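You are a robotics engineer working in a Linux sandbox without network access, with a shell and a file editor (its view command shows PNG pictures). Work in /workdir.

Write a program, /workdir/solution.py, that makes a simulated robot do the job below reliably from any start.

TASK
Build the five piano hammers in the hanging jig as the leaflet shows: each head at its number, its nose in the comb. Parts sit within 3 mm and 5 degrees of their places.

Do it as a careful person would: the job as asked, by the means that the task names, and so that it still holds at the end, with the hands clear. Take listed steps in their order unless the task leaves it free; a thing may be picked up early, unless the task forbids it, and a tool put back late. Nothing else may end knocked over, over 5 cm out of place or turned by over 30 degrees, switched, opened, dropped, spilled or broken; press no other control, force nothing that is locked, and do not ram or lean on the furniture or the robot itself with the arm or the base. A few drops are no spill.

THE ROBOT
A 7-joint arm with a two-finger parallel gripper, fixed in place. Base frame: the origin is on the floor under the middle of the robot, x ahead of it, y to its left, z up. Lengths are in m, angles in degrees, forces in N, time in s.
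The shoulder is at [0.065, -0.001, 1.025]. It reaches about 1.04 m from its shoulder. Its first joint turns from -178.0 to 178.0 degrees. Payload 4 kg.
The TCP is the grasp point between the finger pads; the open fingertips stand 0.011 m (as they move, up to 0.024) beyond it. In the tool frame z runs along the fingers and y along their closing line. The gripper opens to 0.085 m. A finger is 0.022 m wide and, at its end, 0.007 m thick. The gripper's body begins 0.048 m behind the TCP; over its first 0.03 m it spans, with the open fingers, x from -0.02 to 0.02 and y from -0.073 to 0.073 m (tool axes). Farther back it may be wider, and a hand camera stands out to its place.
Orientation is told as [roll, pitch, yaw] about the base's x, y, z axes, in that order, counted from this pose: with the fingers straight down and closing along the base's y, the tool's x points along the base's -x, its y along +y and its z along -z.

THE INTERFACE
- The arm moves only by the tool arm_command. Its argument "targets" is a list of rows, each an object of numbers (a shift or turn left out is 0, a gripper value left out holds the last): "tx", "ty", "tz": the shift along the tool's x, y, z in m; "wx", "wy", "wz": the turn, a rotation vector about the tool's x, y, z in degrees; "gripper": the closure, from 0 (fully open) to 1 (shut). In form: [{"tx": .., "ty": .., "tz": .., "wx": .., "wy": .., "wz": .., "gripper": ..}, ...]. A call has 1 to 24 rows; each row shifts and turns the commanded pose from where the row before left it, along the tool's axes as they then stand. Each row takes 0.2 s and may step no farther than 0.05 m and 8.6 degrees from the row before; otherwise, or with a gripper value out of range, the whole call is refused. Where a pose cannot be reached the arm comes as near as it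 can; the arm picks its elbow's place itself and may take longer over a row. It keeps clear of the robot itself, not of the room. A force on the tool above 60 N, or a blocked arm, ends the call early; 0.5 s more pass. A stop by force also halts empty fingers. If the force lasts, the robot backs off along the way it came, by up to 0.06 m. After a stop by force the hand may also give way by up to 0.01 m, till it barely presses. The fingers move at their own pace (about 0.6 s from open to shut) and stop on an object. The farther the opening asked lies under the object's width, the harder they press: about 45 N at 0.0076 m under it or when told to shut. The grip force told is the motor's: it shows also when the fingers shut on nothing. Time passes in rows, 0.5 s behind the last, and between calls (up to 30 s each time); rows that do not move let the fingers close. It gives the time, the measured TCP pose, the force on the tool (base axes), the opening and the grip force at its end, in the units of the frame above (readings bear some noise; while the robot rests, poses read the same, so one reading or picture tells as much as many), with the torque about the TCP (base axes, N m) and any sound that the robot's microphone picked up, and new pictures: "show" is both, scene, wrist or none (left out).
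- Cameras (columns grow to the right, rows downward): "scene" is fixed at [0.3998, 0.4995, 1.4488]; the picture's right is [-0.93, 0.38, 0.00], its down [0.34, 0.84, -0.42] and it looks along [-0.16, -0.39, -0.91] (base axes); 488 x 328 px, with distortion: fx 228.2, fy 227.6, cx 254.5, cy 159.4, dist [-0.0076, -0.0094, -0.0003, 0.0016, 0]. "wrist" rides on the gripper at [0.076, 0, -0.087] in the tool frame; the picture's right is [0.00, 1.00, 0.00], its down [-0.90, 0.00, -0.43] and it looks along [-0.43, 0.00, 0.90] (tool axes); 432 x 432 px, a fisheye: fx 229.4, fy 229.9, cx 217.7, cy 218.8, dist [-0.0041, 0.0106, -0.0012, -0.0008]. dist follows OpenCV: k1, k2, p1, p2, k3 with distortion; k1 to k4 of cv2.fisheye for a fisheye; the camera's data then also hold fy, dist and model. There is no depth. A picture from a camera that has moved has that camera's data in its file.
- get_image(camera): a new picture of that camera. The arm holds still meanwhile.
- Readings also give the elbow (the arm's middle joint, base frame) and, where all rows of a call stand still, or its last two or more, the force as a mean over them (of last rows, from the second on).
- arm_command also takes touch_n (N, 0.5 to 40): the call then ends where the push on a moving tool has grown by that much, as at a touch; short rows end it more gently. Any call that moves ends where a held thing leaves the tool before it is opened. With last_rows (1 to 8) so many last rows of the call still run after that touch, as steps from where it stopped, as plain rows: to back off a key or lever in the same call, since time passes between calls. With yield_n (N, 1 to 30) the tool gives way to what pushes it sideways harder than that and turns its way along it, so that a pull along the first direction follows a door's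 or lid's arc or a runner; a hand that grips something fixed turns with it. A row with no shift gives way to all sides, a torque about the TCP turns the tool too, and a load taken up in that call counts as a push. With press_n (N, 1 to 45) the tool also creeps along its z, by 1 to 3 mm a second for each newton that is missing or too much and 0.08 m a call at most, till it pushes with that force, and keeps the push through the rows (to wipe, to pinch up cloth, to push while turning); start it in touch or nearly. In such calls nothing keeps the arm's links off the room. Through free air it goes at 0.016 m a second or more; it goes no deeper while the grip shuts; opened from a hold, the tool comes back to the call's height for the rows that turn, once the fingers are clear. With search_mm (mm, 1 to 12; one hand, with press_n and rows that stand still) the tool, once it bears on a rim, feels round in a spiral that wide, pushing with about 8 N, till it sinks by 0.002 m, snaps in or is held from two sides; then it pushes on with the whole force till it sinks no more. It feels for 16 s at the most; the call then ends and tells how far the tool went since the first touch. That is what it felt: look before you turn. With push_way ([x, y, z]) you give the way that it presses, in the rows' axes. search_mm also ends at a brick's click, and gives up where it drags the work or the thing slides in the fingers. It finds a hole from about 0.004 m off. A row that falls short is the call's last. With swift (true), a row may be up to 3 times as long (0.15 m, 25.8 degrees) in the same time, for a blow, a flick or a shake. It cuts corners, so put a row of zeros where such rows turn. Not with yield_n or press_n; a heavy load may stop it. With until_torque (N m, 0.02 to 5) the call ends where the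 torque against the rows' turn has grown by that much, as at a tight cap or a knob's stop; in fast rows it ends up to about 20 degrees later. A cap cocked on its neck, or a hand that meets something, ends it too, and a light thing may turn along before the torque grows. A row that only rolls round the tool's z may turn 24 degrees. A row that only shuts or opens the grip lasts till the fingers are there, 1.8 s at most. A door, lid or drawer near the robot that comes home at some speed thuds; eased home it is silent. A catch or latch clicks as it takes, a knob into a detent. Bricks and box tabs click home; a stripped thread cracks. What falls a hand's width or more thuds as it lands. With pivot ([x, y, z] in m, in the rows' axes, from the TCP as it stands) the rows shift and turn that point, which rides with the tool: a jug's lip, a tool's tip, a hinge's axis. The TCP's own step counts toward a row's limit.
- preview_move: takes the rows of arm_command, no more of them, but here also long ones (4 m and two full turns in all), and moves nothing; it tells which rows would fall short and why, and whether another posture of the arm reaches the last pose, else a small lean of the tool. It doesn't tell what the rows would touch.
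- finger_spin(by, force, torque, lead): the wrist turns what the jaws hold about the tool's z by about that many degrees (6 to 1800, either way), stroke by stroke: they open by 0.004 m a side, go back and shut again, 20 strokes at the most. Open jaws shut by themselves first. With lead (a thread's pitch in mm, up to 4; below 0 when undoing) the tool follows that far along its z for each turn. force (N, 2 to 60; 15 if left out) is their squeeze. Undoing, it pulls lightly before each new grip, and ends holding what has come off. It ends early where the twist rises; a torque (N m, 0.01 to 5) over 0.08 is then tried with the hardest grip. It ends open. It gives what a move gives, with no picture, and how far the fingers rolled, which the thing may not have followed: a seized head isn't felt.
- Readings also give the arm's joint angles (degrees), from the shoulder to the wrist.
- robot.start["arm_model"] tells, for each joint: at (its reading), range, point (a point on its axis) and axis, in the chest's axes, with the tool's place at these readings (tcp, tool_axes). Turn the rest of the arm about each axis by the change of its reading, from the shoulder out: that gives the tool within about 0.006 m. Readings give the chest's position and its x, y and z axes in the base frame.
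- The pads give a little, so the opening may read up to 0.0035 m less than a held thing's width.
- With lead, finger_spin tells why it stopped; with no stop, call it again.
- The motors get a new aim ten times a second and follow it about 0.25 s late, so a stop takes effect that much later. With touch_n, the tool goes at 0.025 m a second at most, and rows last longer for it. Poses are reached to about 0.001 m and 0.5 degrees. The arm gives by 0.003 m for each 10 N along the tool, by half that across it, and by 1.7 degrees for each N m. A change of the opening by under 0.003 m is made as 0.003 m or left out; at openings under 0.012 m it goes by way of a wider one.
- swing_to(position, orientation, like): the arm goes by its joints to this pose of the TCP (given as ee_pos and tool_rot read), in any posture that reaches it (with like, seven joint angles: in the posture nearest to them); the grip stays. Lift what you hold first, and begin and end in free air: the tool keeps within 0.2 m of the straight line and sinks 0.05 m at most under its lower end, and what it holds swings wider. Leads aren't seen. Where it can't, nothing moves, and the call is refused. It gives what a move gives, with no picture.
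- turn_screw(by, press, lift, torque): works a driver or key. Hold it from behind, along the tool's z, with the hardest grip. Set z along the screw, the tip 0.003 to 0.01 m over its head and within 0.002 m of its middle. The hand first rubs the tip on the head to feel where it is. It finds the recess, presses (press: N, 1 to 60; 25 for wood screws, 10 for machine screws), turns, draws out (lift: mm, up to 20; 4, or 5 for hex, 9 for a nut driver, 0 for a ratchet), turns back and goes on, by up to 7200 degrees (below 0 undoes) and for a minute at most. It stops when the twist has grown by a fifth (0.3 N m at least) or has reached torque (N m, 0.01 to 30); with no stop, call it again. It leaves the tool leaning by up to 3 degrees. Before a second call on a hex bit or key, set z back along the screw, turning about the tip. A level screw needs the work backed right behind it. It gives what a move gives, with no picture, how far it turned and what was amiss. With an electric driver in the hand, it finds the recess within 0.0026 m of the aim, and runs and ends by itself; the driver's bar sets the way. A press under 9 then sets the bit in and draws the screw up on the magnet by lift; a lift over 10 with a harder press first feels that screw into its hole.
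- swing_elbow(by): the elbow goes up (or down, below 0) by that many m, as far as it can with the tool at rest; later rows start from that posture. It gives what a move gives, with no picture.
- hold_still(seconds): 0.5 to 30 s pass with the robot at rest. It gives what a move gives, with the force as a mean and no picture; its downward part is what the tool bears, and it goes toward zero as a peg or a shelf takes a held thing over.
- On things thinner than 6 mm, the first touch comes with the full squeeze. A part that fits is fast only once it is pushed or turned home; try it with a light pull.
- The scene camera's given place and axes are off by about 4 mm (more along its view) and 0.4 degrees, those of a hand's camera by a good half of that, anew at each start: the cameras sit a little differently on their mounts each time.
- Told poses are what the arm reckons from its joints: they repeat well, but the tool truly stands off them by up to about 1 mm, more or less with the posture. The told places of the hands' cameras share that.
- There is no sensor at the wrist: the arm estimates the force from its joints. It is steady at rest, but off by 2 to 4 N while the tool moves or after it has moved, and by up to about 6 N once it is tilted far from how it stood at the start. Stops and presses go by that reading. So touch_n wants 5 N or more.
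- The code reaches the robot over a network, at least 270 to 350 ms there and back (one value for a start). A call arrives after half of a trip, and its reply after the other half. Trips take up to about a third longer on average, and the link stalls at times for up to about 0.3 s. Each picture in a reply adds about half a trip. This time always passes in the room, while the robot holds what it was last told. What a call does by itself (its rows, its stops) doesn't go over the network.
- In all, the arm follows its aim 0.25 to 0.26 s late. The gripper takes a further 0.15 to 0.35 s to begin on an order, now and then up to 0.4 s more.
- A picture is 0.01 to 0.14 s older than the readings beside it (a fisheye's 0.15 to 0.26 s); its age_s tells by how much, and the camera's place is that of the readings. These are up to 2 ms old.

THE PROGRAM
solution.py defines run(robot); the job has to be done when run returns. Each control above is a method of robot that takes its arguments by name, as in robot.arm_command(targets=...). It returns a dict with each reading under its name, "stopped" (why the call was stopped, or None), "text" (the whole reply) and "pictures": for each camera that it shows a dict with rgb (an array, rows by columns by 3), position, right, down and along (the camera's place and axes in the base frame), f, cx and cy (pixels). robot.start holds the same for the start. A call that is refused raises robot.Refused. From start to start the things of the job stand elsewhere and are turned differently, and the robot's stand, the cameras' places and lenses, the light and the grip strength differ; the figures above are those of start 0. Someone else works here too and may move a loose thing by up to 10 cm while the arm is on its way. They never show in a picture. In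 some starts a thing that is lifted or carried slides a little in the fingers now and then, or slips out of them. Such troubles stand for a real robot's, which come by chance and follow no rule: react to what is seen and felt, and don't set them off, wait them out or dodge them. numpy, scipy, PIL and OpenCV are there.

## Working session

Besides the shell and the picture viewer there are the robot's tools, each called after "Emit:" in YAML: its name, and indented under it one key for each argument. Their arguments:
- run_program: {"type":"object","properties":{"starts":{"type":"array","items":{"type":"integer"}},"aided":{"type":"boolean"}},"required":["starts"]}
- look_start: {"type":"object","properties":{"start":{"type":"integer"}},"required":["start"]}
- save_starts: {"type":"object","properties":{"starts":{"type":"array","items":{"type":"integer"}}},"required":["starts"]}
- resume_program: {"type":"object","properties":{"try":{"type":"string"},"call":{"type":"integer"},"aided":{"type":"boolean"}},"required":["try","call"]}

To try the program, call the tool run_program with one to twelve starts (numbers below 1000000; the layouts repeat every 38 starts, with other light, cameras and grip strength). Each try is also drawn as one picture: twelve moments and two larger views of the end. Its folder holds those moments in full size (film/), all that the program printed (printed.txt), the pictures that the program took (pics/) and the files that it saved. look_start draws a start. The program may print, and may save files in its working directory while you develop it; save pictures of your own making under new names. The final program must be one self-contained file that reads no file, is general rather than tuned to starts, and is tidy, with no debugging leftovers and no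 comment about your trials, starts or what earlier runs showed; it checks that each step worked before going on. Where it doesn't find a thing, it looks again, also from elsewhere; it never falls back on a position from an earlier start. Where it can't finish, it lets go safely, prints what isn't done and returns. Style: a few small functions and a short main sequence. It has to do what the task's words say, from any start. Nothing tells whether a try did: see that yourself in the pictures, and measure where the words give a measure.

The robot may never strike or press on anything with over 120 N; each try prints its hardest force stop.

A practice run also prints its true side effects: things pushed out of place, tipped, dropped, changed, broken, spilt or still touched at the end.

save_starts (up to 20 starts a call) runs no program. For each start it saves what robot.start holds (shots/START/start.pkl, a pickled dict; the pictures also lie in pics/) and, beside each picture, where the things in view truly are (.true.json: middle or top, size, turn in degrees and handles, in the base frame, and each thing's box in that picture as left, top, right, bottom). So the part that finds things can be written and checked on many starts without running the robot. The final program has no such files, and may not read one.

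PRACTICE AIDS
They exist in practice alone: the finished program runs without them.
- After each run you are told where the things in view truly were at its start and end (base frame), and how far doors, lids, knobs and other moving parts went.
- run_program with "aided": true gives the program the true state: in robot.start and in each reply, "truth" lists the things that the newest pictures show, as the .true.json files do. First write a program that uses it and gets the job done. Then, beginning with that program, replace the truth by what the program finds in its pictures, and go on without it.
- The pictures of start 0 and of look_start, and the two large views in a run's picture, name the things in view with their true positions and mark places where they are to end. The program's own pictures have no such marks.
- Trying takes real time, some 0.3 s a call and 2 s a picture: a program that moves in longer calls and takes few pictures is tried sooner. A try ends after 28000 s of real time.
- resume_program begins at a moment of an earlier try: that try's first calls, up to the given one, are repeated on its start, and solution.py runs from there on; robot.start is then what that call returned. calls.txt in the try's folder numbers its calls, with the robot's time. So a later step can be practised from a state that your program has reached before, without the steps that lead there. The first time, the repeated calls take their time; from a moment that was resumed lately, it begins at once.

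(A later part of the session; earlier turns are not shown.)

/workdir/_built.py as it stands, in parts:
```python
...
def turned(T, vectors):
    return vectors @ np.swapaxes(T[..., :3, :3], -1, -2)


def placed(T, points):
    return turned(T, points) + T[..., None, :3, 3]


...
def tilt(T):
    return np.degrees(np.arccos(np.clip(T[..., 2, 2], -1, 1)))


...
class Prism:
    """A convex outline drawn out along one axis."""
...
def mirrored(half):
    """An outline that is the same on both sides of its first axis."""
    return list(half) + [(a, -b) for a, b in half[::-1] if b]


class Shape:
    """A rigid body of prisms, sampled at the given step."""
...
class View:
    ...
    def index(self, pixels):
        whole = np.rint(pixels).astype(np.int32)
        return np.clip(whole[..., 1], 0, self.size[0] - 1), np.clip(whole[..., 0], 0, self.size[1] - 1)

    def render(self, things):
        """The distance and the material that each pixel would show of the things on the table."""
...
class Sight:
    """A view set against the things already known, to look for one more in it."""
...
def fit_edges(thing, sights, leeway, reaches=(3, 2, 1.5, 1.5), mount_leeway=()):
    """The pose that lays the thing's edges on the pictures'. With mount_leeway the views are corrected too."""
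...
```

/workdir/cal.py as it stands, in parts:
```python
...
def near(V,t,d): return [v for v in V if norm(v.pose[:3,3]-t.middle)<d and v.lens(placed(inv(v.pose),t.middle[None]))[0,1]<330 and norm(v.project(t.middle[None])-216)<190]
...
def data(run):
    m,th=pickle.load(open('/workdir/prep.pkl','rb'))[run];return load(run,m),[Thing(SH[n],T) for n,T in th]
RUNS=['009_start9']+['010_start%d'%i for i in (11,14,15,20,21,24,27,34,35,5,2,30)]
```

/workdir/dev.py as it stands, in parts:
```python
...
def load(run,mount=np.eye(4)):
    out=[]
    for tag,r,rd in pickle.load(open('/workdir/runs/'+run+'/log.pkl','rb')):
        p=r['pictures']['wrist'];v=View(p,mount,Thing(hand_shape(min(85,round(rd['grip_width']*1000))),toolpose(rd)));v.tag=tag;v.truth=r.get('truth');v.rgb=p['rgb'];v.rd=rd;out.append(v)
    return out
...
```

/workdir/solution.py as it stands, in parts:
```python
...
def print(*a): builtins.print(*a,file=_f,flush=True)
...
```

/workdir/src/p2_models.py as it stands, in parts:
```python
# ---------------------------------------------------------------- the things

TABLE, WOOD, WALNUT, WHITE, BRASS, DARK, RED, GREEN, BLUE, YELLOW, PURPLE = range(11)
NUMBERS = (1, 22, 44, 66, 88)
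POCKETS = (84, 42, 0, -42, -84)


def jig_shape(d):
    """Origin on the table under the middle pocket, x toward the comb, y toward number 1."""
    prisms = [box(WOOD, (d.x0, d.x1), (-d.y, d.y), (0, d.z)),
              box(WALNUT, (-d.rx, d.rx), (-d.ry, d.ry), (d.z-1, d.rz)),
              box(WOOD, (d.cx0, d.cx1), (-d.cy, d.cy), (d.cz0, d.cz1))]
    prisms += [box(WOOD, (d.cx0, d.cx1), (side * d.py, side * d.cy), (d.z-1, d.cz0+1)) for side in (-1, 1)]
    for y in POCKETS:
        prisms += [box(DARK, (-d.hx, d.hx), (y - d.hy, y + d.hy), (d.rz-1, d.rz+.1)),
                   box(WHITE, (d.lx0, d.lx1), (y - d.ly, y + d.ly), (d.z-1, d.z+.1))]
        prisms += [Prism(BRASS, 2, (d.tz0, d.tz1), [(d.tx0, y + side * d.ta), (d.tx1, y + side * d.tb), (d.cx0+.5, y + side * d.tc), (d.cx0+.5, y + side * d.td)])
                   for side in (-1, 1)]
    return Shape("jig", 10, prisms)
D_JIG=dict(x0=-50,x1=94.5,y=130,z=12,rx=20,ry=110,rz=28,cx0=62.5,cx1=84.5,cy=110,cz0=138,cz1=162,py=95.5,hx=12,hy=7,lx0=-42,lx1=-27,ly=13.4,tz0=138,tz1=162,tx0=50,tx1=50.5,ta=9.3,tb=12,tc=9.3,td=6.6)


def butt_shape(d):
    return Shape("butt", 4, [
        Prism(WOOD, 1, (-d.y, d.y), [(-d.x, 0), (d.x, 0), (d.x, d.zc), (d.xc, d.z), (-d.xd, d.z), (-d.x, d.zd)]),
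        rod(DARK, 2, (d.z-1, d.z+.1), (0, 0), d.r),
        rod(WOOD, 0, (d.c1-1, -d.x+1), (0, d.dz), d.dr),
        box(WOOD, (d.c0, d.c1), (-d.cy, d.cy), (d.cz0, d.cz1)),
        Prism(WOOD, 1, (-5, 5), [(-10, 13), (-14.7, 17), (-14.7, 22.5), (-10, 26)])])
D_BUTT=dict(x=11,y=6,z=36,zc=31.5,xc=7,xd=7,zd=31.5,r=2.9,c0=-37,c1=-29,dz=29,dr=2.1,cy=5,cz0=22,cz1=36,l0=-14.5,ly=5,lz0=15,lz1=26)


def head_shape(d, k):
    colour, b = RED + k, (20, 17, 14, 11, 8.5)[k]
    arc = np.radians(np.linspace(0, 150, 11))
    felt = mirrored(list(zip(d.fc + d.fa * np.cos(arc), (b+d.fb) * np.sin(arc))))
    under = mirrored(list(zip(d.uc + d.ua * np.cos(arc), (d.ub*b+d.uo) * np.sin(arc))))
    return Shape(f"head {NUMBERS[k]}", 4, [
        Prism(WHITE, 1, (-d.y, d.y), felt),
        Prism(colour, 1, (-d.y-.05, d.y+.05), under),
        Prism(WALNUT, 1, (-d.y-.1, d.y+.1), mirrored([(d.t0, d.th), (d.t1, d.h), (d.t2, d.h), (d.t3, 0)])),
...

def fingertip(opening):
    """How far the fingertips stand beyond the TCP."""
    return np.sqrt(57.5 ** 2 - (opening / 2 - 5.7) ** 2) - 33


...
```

View /workdir/v/a.png

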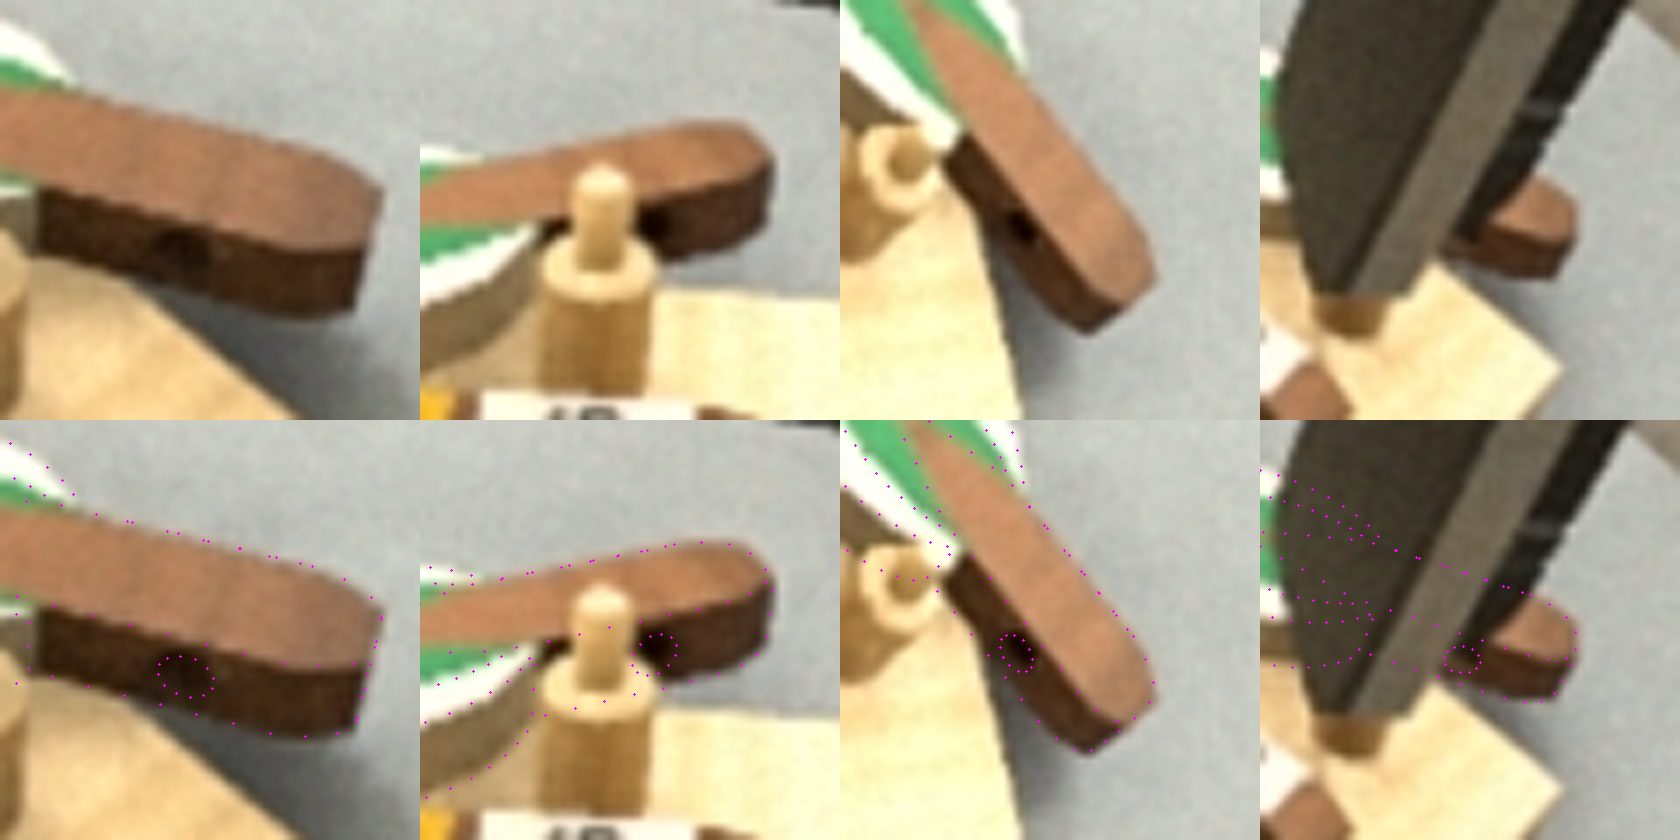

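```bash
cd /workdir && export OMP_NUM_THREADS=1 OPENBLAS_NUM_THREADS=1 && cp src/p2_models.py models_param.py && python - <<'E'
s=open('src/p2_models.py').read()
b=s.index('def fingertip')
s='''# ---------------------------------------------------------------- the things

TABLE, WOOD, WALNUT, WHITE, BRASS, DARK, RED, GREEN, BLUE, YELLOW, PURPLE = range(11)
NUMBERS = (1, 22, 44, 66, 88)
POCKETS = (84, 42, 0, -42, -84)


def jig_shape():
    """Origin on the table under the middle pocket, x toward the comb, y toward number 1."""
    prisms = [box(WOOD, (-50, 94.5), (-130, 130), (0, 12)),
              box(WALNUT, (-20, 20), (-110, 110), (11, 28)),
              box(WOOD, (62.5, 84.5), (-110, 110), (138, 162))]
    prisms += [box(WOOD, (62.5, 84.5), (95.5 * side, 110 * side), (11, 139)) for side in (-1, 1)]
    tooth = np.array([(50, 9.3), (50.5, 12), (63, 9.3), (63, 6.6)])
    for y in POCKETS:
        prisms += [box(DARK, (-12, 12), (y - 7, y + 7), (27, 28.1)),
                   box(WHITE, (-42, -27), (y - 13.4, y + 13.4), (11, 12.1))]
        prisms += [Prism(BRASS, 2, (138, 162), tooth * (1, side) + (0, y)) for side in (-1, 1)]
    return Shape("jig", 10, prisms)


def head_shape(number, colour, height):
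    """Origin in the bore at half height, x toward the nose, z toward the label."""
    arc = np.radians(np.linspace(0, 150, 11))
    felt = list(zip(36.2 + 23.5 * np.cos(arc), (height / 2 - 0.2) * np.sin(arc)))
    underfelt = list(zip(31.6 + 18.4 * np.cos(arc), (3.4 + 0.215 * height) * np.sin(arc)))
    return Shape(f"head {number}", 4, [
        Prism(WHITE, 1, (-5.2, 5.2), mirrored(felt)),
        Prism(colour, 1, (-5.25, 5.25), mirrored(underfelt)),
        Prism(WALNUT, 1, (-5.3, 5.3), mirrored([(-17.5, 4), (-11.7, 7), (19.3, 7), (40.6, 0)])),
        box(WHITE, (-10.1, 6.3), (-5.2, 5.2), (6, 7.3)),
        box(colour, (8.4, 15.3), (-5.2, 5.2), (6, 7.3)),
        rod(DARK, 2, (-7.1, -6), (0, 0), 3)])


JIG = jig_shape()
HEADS = [head_shape(number, RED + k, height) for k, (number, height) in enumerate(zip(NUMBERS, (40, 34, 28, 22, 17)))]
# A butt's origin is in its foot under the bore; its catcher points along -x.
BUTT = Shape("butt", 4, [
    Prism(WOOD, 1, (-6, 6), [(-11, 0), (11, 0), (11, 31.5), (7, 36), (-7, 36), (-11, 31.5)]),
    Prism(WOOD, 1, (-5, 5), [(-10, 13), (-14.7, 17), (-14.7, 22.5), (-10, 26)]),
    rod(WOOD, 0, (-30, -10), (0, 29), 2.1),
    box(WOOD, (-37, -29), (-5, 5), (22, 36)),
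    rod(DARK, 2, (35, 36.1), (0, 0), 2.9)])
SHANK = Shape("shank", 6, [rod(WOOD, 2, (0, 115), (0, 0), 2.85)])
BLOCK = Shape("shank block", 8, [box(WALNUT, (-20, 20), (-100, 100), (0, 28))])
BOARD = Shape("peg board", 10, [box(WOOD, (-50, 50), (-110, 110), (0, 14))] + [
    rod(WOOD, 2, span, (-20.3, y), radius) for y in range(-88, 89, 44) for span, radius in (((13, 32), 5.7), ((31, 42), 2.4))])
LEAFLET = Shape("leaflet", 20, [Prism(WHITE, 1, (-210, 210), [(-96.5, 0), (96.5, 0), (0, 265)])])


'''+s[b:]
open('src/p2_models.py','w').write(s)
E
python - <<'E'
from cal import *
names='TABLE WOOD WALNUT WHITE BRASS DARK RED GREEN BLUE YELLOW PURPLE'.split()
D={k:[] for k in range(11)};tones=[]
for run in RUNS:
    V,Th=data(run);Th=[t for t in Th if t.shape is not LEAFLET]+[Th[2]];J=Th[0].pose
    for t in Th:
        if t.shape in HEADS and tilt(t.pose)<4 and len(near(V,t,380))>2: t.pose=fit_edges(t,[Sight(v,Th[:2]) for v in near(V,t,380)],FREE).pose
    for v in V[1:]:
        d,m=v.render(Th);P=placed(inv(J)@v.pose,(v.rays*d[...,None]).reshape(-1,3)).reshape(432,432,3)
        ok=(d>120)&(d<450)&(P[...,0]>-190)&(P[...,0]<130)&(abs(P[...,1])<330)
        tb=ok&(m==0)
        if tb.sum()<3000: continue
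        seen=np.log(v.image+8);red,green,blue=np.moveaxis(seen,-1,0)
        table=((abs(red-green+.04)<.1)&(abs(blue-green-.06)<.12)&(v.image[...,1]>45)&(turned(v.pose,v.rays)[...,2]<-.7))
        tone=np.median(v.image[table],0);t2=np.median(v.image[tb],0);tones.append(np.r_[np.log((t2+8)/(t2[1]+8))[[0,2]],np.log(tone/t2),t2[1]])
        for k in range(11):
            M=(cv2.erode(((m==k)&ok).astype(np.uint8),np.ones((3,3)))>0)&(v.image.max(2)<247)
            X=seen[M]-np.log(tone+8)
            if len(X): D[k].append(X[rng.integers(len(X),size=min(len(X),150))])
tones=np.array(tones);print(np.percentile(tones,[0,5,50,95,100],axis=0))
for k in range(11):
    X=np.vstack(D[k]);sh=X.mean(1);c=X-sh[:,None];cm=np.median(c,0);r=norm(c-cm,axis=1)
    col=(np.exp(cm+np.median(sh))*138-8)/130
    C=np.cov((c-cm)[r<np.percentile(r,90)].T);w,e=np.linalg.eigh(C)
    print(names[k],len(X),col,'hue r50,r90',np.percentile(r,[50,90]).round(3),'shade',np.percentile(sh-np.median(sh),[5,25,75,95]),'pc',np.sqrt(abs(w[1:])).round(3),e[:,2],'corr %.2f'%np.corrcoef(sh,(c-cm)@e[:,2])[0,1])
E
```

```text
[[ -0.07  -0.06  -0.22  -0.23  -0.23  90.16]
 [ -0.07  -0.05  -0.06  -0.06  -0.06 104.97]
 [ -0.02  -0.01  -0.01  -0.    -0.   143.07]
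 [  0.01   0.06   0.06   0.06   0.07 176.39]
 [  0.01   0.06   0.11   0.11   0.13 194.48]]
TABLE 26400 [1.01 1.01 1.01] hue r50,r90 [0.01 0.02] shade [-0.29 -0.08  0.05  0.11] pc [0.   0.01] [-0.62 -0.14  0.77] corr 0.43
WOOD 26400 [1.46 1.22 0.9 ] hue r50,r90 [0.03 0.16] shade [-0.58 -0.18  0.12  0.24] pc [0.01 0.05] [-0.63 -0.14  0.77] corr 0.51
WALNUT 26219 [0.93 0.68 0.53] hue r50,r90 [0.05 0.15] shade [-0.56 -0.09  0.07  0.17] pc [0.01 0.06] [-0.63 -0.13  0.76] corr 0.73
WHITE 26139 [1.39 1.31 1.19] hue r50,r90 [0.03 0.07] shade [-0.4  -0.19  0.17  0.32] pc [0.01 0.03] [-0.63 -0.13  0.76] corr 0.21
BRASS 20085 [0.79 0.53 0.16] hue r50,r90 [0.19 0.49] shade [-0.41 -0.2   0.25  0.8 ] pc [0.03 0.23] [-0.54 -0.27  0.8 ] corr 0.82
DARK 25351 [0.36 0.32 0.26] hue r50,r90 [0.07 0.26] shade [-0.41 -0.15  0.31  0.98] pc [0.04 0.09] [-0.74  0.08  0.66] corr 0.50
RED 9473 [1.38 0.37 0.39] hue r50,r90 [0.06 0.19] shade [-0.52 -0.07  0.07  0.16] pc [0.03 0.07] [-0.78  0.6   0.18] corr 0.41
GREEN 4171 [0.45 0.87 0.54] hue r50,r90 [0.07 0.2 ] shade [-0.69 -0.08  0.07  0.18] pc [0.02 0.09] [-0.79  0.57  0.23] corr 0.25
BLUE 2346 [0.4  0.49 0.81] hue r50,r90 [0.1  0.24] shade [-0.42 -0.23  0.3   0.39] pc [0.02 0.12] [-0.71 -0.    0.71] corr 0.20
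YELLOW 2023 [1.68 1.25 0.43] hue r50,r90 [0.15 0.35] shade [-0.77 -0.48  0.11  0.18] pc [0.03 0.17] [-0.52 -0.28  0.8 ] corr 0.67
PURPLE 2415 [0.98 0.54 1.06] hue r50,r90 [0.08 0.16] shade [-0.73 -0.14  0.06  0.11] pc [0.03 0.08] [-0.09 -0.66  0.75] corr 0.52
```

```bash
cd /workdir && python - <<'E'
import pickle,numpy as np
np.set_printoptions(precision=3,suppress=True)
d=pickle.load(open('shots/0/start.pkl','rb'));m=d['arm_model']
print({k:(v if k not in('pictures','arm_model','text') else '..') for k,v in d.items()})
for k,v in m.items(): print(k,np.array(v).tolist())
print({k:v for k,v in d['pictures']['wrist'].items() if k!='rgb'})
E
grep -h -i refused runs/010*/out.txt | head -5; sed -n 1,12p runs/010_start2/out.txt; tail -4 runs/010_start2/out.txt; grep -h -i -m3 "sound\|click" runs/008_start0/*.txt | head; python - <<'E'
import pickle
L=pickle.load(open('/workdir/runs/008_start0/log.pkl','rb'))
print({k:v for k,v in L[5][2].items() if k not in('pictures','truth')})
E
```

```text
{'stopped': None, 'text': '..', 't': 0.0, 'ee_pos': [0.1574, 0.4323, 1.0736], 'tool_rot': [0.0, 0.0, 0.0], 'wrist_force': [0.0, 0.0, 0.0], 'ft_torque': [0.0, 0.0, 0.0], 'grip_width': 0.0851, 'grip_force': 0.0, 'joint angles': [78.7, 18.1, 2.3, 79.5, -0.7, 82.4, 103.5], 'elbow': [0.0908, 0.1272, 1.4249], 'chest position': [0.0001, -0.0, 1.0246], 'chest axes': [[1.0, 0.0004, 0.0], [-0.0004, 1.0, 0.0], [0.0, 0.0, 1.0]], 'pictures': '..', 'arm_model': '..'}
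at [78.72, 18.1, 2.28, 79.45, -0.71, 82.42, 103.48]
range [[-175.0, 175.0], [-126.0, 126.0], [-175.0, 175.0], [2.0, 145.0], [-175.0, 175.0], [-117.0, 117.0], [-175.0, 175.0]]
point [[0.06, 0.0, -0.1284], [0.0653, -0.0011, 0.0], [0.0843, 0.0618, 0.2], [0.0909, 0.1274, 0.3999], [0.133, 0.3298, 0.3724], [0.1575, 0.4319, 0.3585], [0.1573, 0.4321, 0.1911]]
axis [[0.0, 0.0, 1.0], [-0.9807, 0.1956, 0.0], [-0.0608, -0.3047, -0.9505], [-0.9725, 0.2324, -0.0123], [-0.232, -0.9638, 0.1312], [-0.9722, 0.234, -0.0001], [-0.0002, -0.0008, 1.0]]
slides [False, False, False, False, False, False, False]
tcp [0.1574, 0.4322, 0.049]
tool_axes [[-1.0, 0.0009, -0.0002], [0.0009, 1.0, 0.0008], [0.0002, 0.0008, -1.0]]
{'position': array([0.082, 0.432, 1.161]), 'right': array([0., 1., 0.]), 'down': array([ 0.903, -0.   ,  0.43 ]), 'along': array([ 0.43 ,  0.   , -0.903]), 'f': 229.4, 'cx': 217.7, 'cy': 218.8, 'fy': 229.9, 'dist': array([-0.004,  0.011, -0.001, -0.001]), 'model': 'fisheye', 'age_s': 0.222}
swing [0.428 0.22  1.14 ] err [-0.2  0.   0.3] [ 0.1 -0.1 -0.1] [22.6, 16.3, -11.7, 70.3, 3.2, 93.6, 146.2] None 2.6
    like [ 24.  16. -10.  70.   3.  94. 147.] [0.12]
line [0.428 0.22  1.14 ] err [-0.2 -0.1 -0. ] [ 0.1 -0.  -0.1] [22.6, 16.3, -11.8, 70.3, 3.3, 93.6, 146.2] None 3.8
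swing [0.428 0.28  1.03 ] err [ 0.1 -0.1 -0.2] [ 0.  -0.2  0.2] [36.3, 21.9, -1.3, 82.1, 0.7, 75.9, 52.5] None 10.2
    like [37. 22.  0. 82.  0. 76. 53.] [0.]
line [0.428 0.28  1.03 ] err [ 0.2 -0.2  0.1] [ 0.  -0.2  0.2] [36.3, 21.9, -1.3, 82.1, 0.7, 75.9, 52.5] None 11.4
swing [0.428 0.02  1.02 ] err [-0.4 -1.   0.8] [ 0.1 -0.3  0.1] [4.9, 9.7, 2.5, 100.6, -0.5, 69.4, 87.9] None 14.8
    like [  3.  10.   0. 100.   0.  70.  87.] [0.]
line [0.428 0.02  1.02 ] err [-0.2 -0.5  0.5] [ 0.  -0.2  0.2] [5.0, 9.8, 2.5, 100.5, -0.4, 69.4, 87.8] None 16.1
swing [0.478 0.02  1.02 ] err [ 0.1 -0.3 -0.1] [0.2 0.  0.2] [2.8, 16.6, 0.5, 91.7, -0.3, 71.7, 8.0] None 21.7
    like [ 3. 17.  0. 92.  0. 72.  7.] [0.]
line [0.478 0.02  1.02 ] err [ 0.  -0.3  0.2] [0.2 0.  0.2] [2.8, 16.5, 0.5, 91.7, -0.3, 71.7, 8.0] None 22.9
line [ 0.198 -0.028  0.89 ] err [ 7.4 -1.6 15.8] [ 0.3  0.1 -0. ] [-23.0, -9.7, -8.7, 145.0, -2.4, 44.8, 94.6] None 68.0
line [ 0.282 -0.117  0.89 ] err [ 7.5 -2.1 15.5] [ 0.3  0.1 -0.1] [-28.1, 6.0, -0.2, 130.6, -0.3, 43.7, 106.6] None 70.2
line [ 0.275 -0.003  0.89 ] err [ 7.1 -0.7 15.7] [ 0.2  0.1 -0. ] [-12.8, 1.5, -11.6, 135.7, 0.2, 43.0, 79.7] None 72.4
line [ 0.247 -0.038  1.   ] err [ 7.5 -1.  16. ] [ 0.3  0.  -0. ] [-17.1, -13.2, -3.7, 123.4, -1.2, 69.9, 92.3] None 74.5
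{'stopped': None, 'text': "t: 28.4\nee_pos: [0.4784, 0.2536, 0.7985]\ntool_rot: [0.2, -10.1, 0.0]\nwrist_force: [-4.3, 1.6, 9.3]\nft_torque: [-0.42, 0.29, 0.04]\ngrip_width: 0.0122\ngrip_force: 44.5\njoint angles: [32.5, 38.0, -3.0, 105.9, 15.6, 28.7, 132.0]\nelbow: [0.2812, 0.135, 1.357]\njoints allow a turn about the tool's z of: [360.0, -80.0]\nchest position: [-0.0001, -0.0001, 1.0246]\nchest axes: [[1.0, 0.0, 0.0002], [0.0, 1.0, 0.0001], [-0.0002, -0.0001, 1.0]]", 't': 28.4, 'ee_pos': [0.4784, 0.2536, 0.7985], 'tool_rot': [0.2, -10.1, 0.0], 'wrist_force': [-4.3, 1.6, 9.3], 'ft_torque': [-0.42, 0.29, 0.04], 'grip_width': 0.0122, 'grip_force': 44.5, 'joint angles': [32.5, 38.0, -3.0, 105.9, 15.6, 28.7, 132.0], 'elbow': [0.2812, 0.135, 1.357], "joints allow a turn about the tool's z of": [360.0, -80.0], 'chest position': [-0.0001, -0.0001, 1.0246], 'chest axes': [[1.0, 0.0, 0.0002], [0.0, 1.0, 0.0001], [-0.0002, -0.0001, 1.0]]}
```

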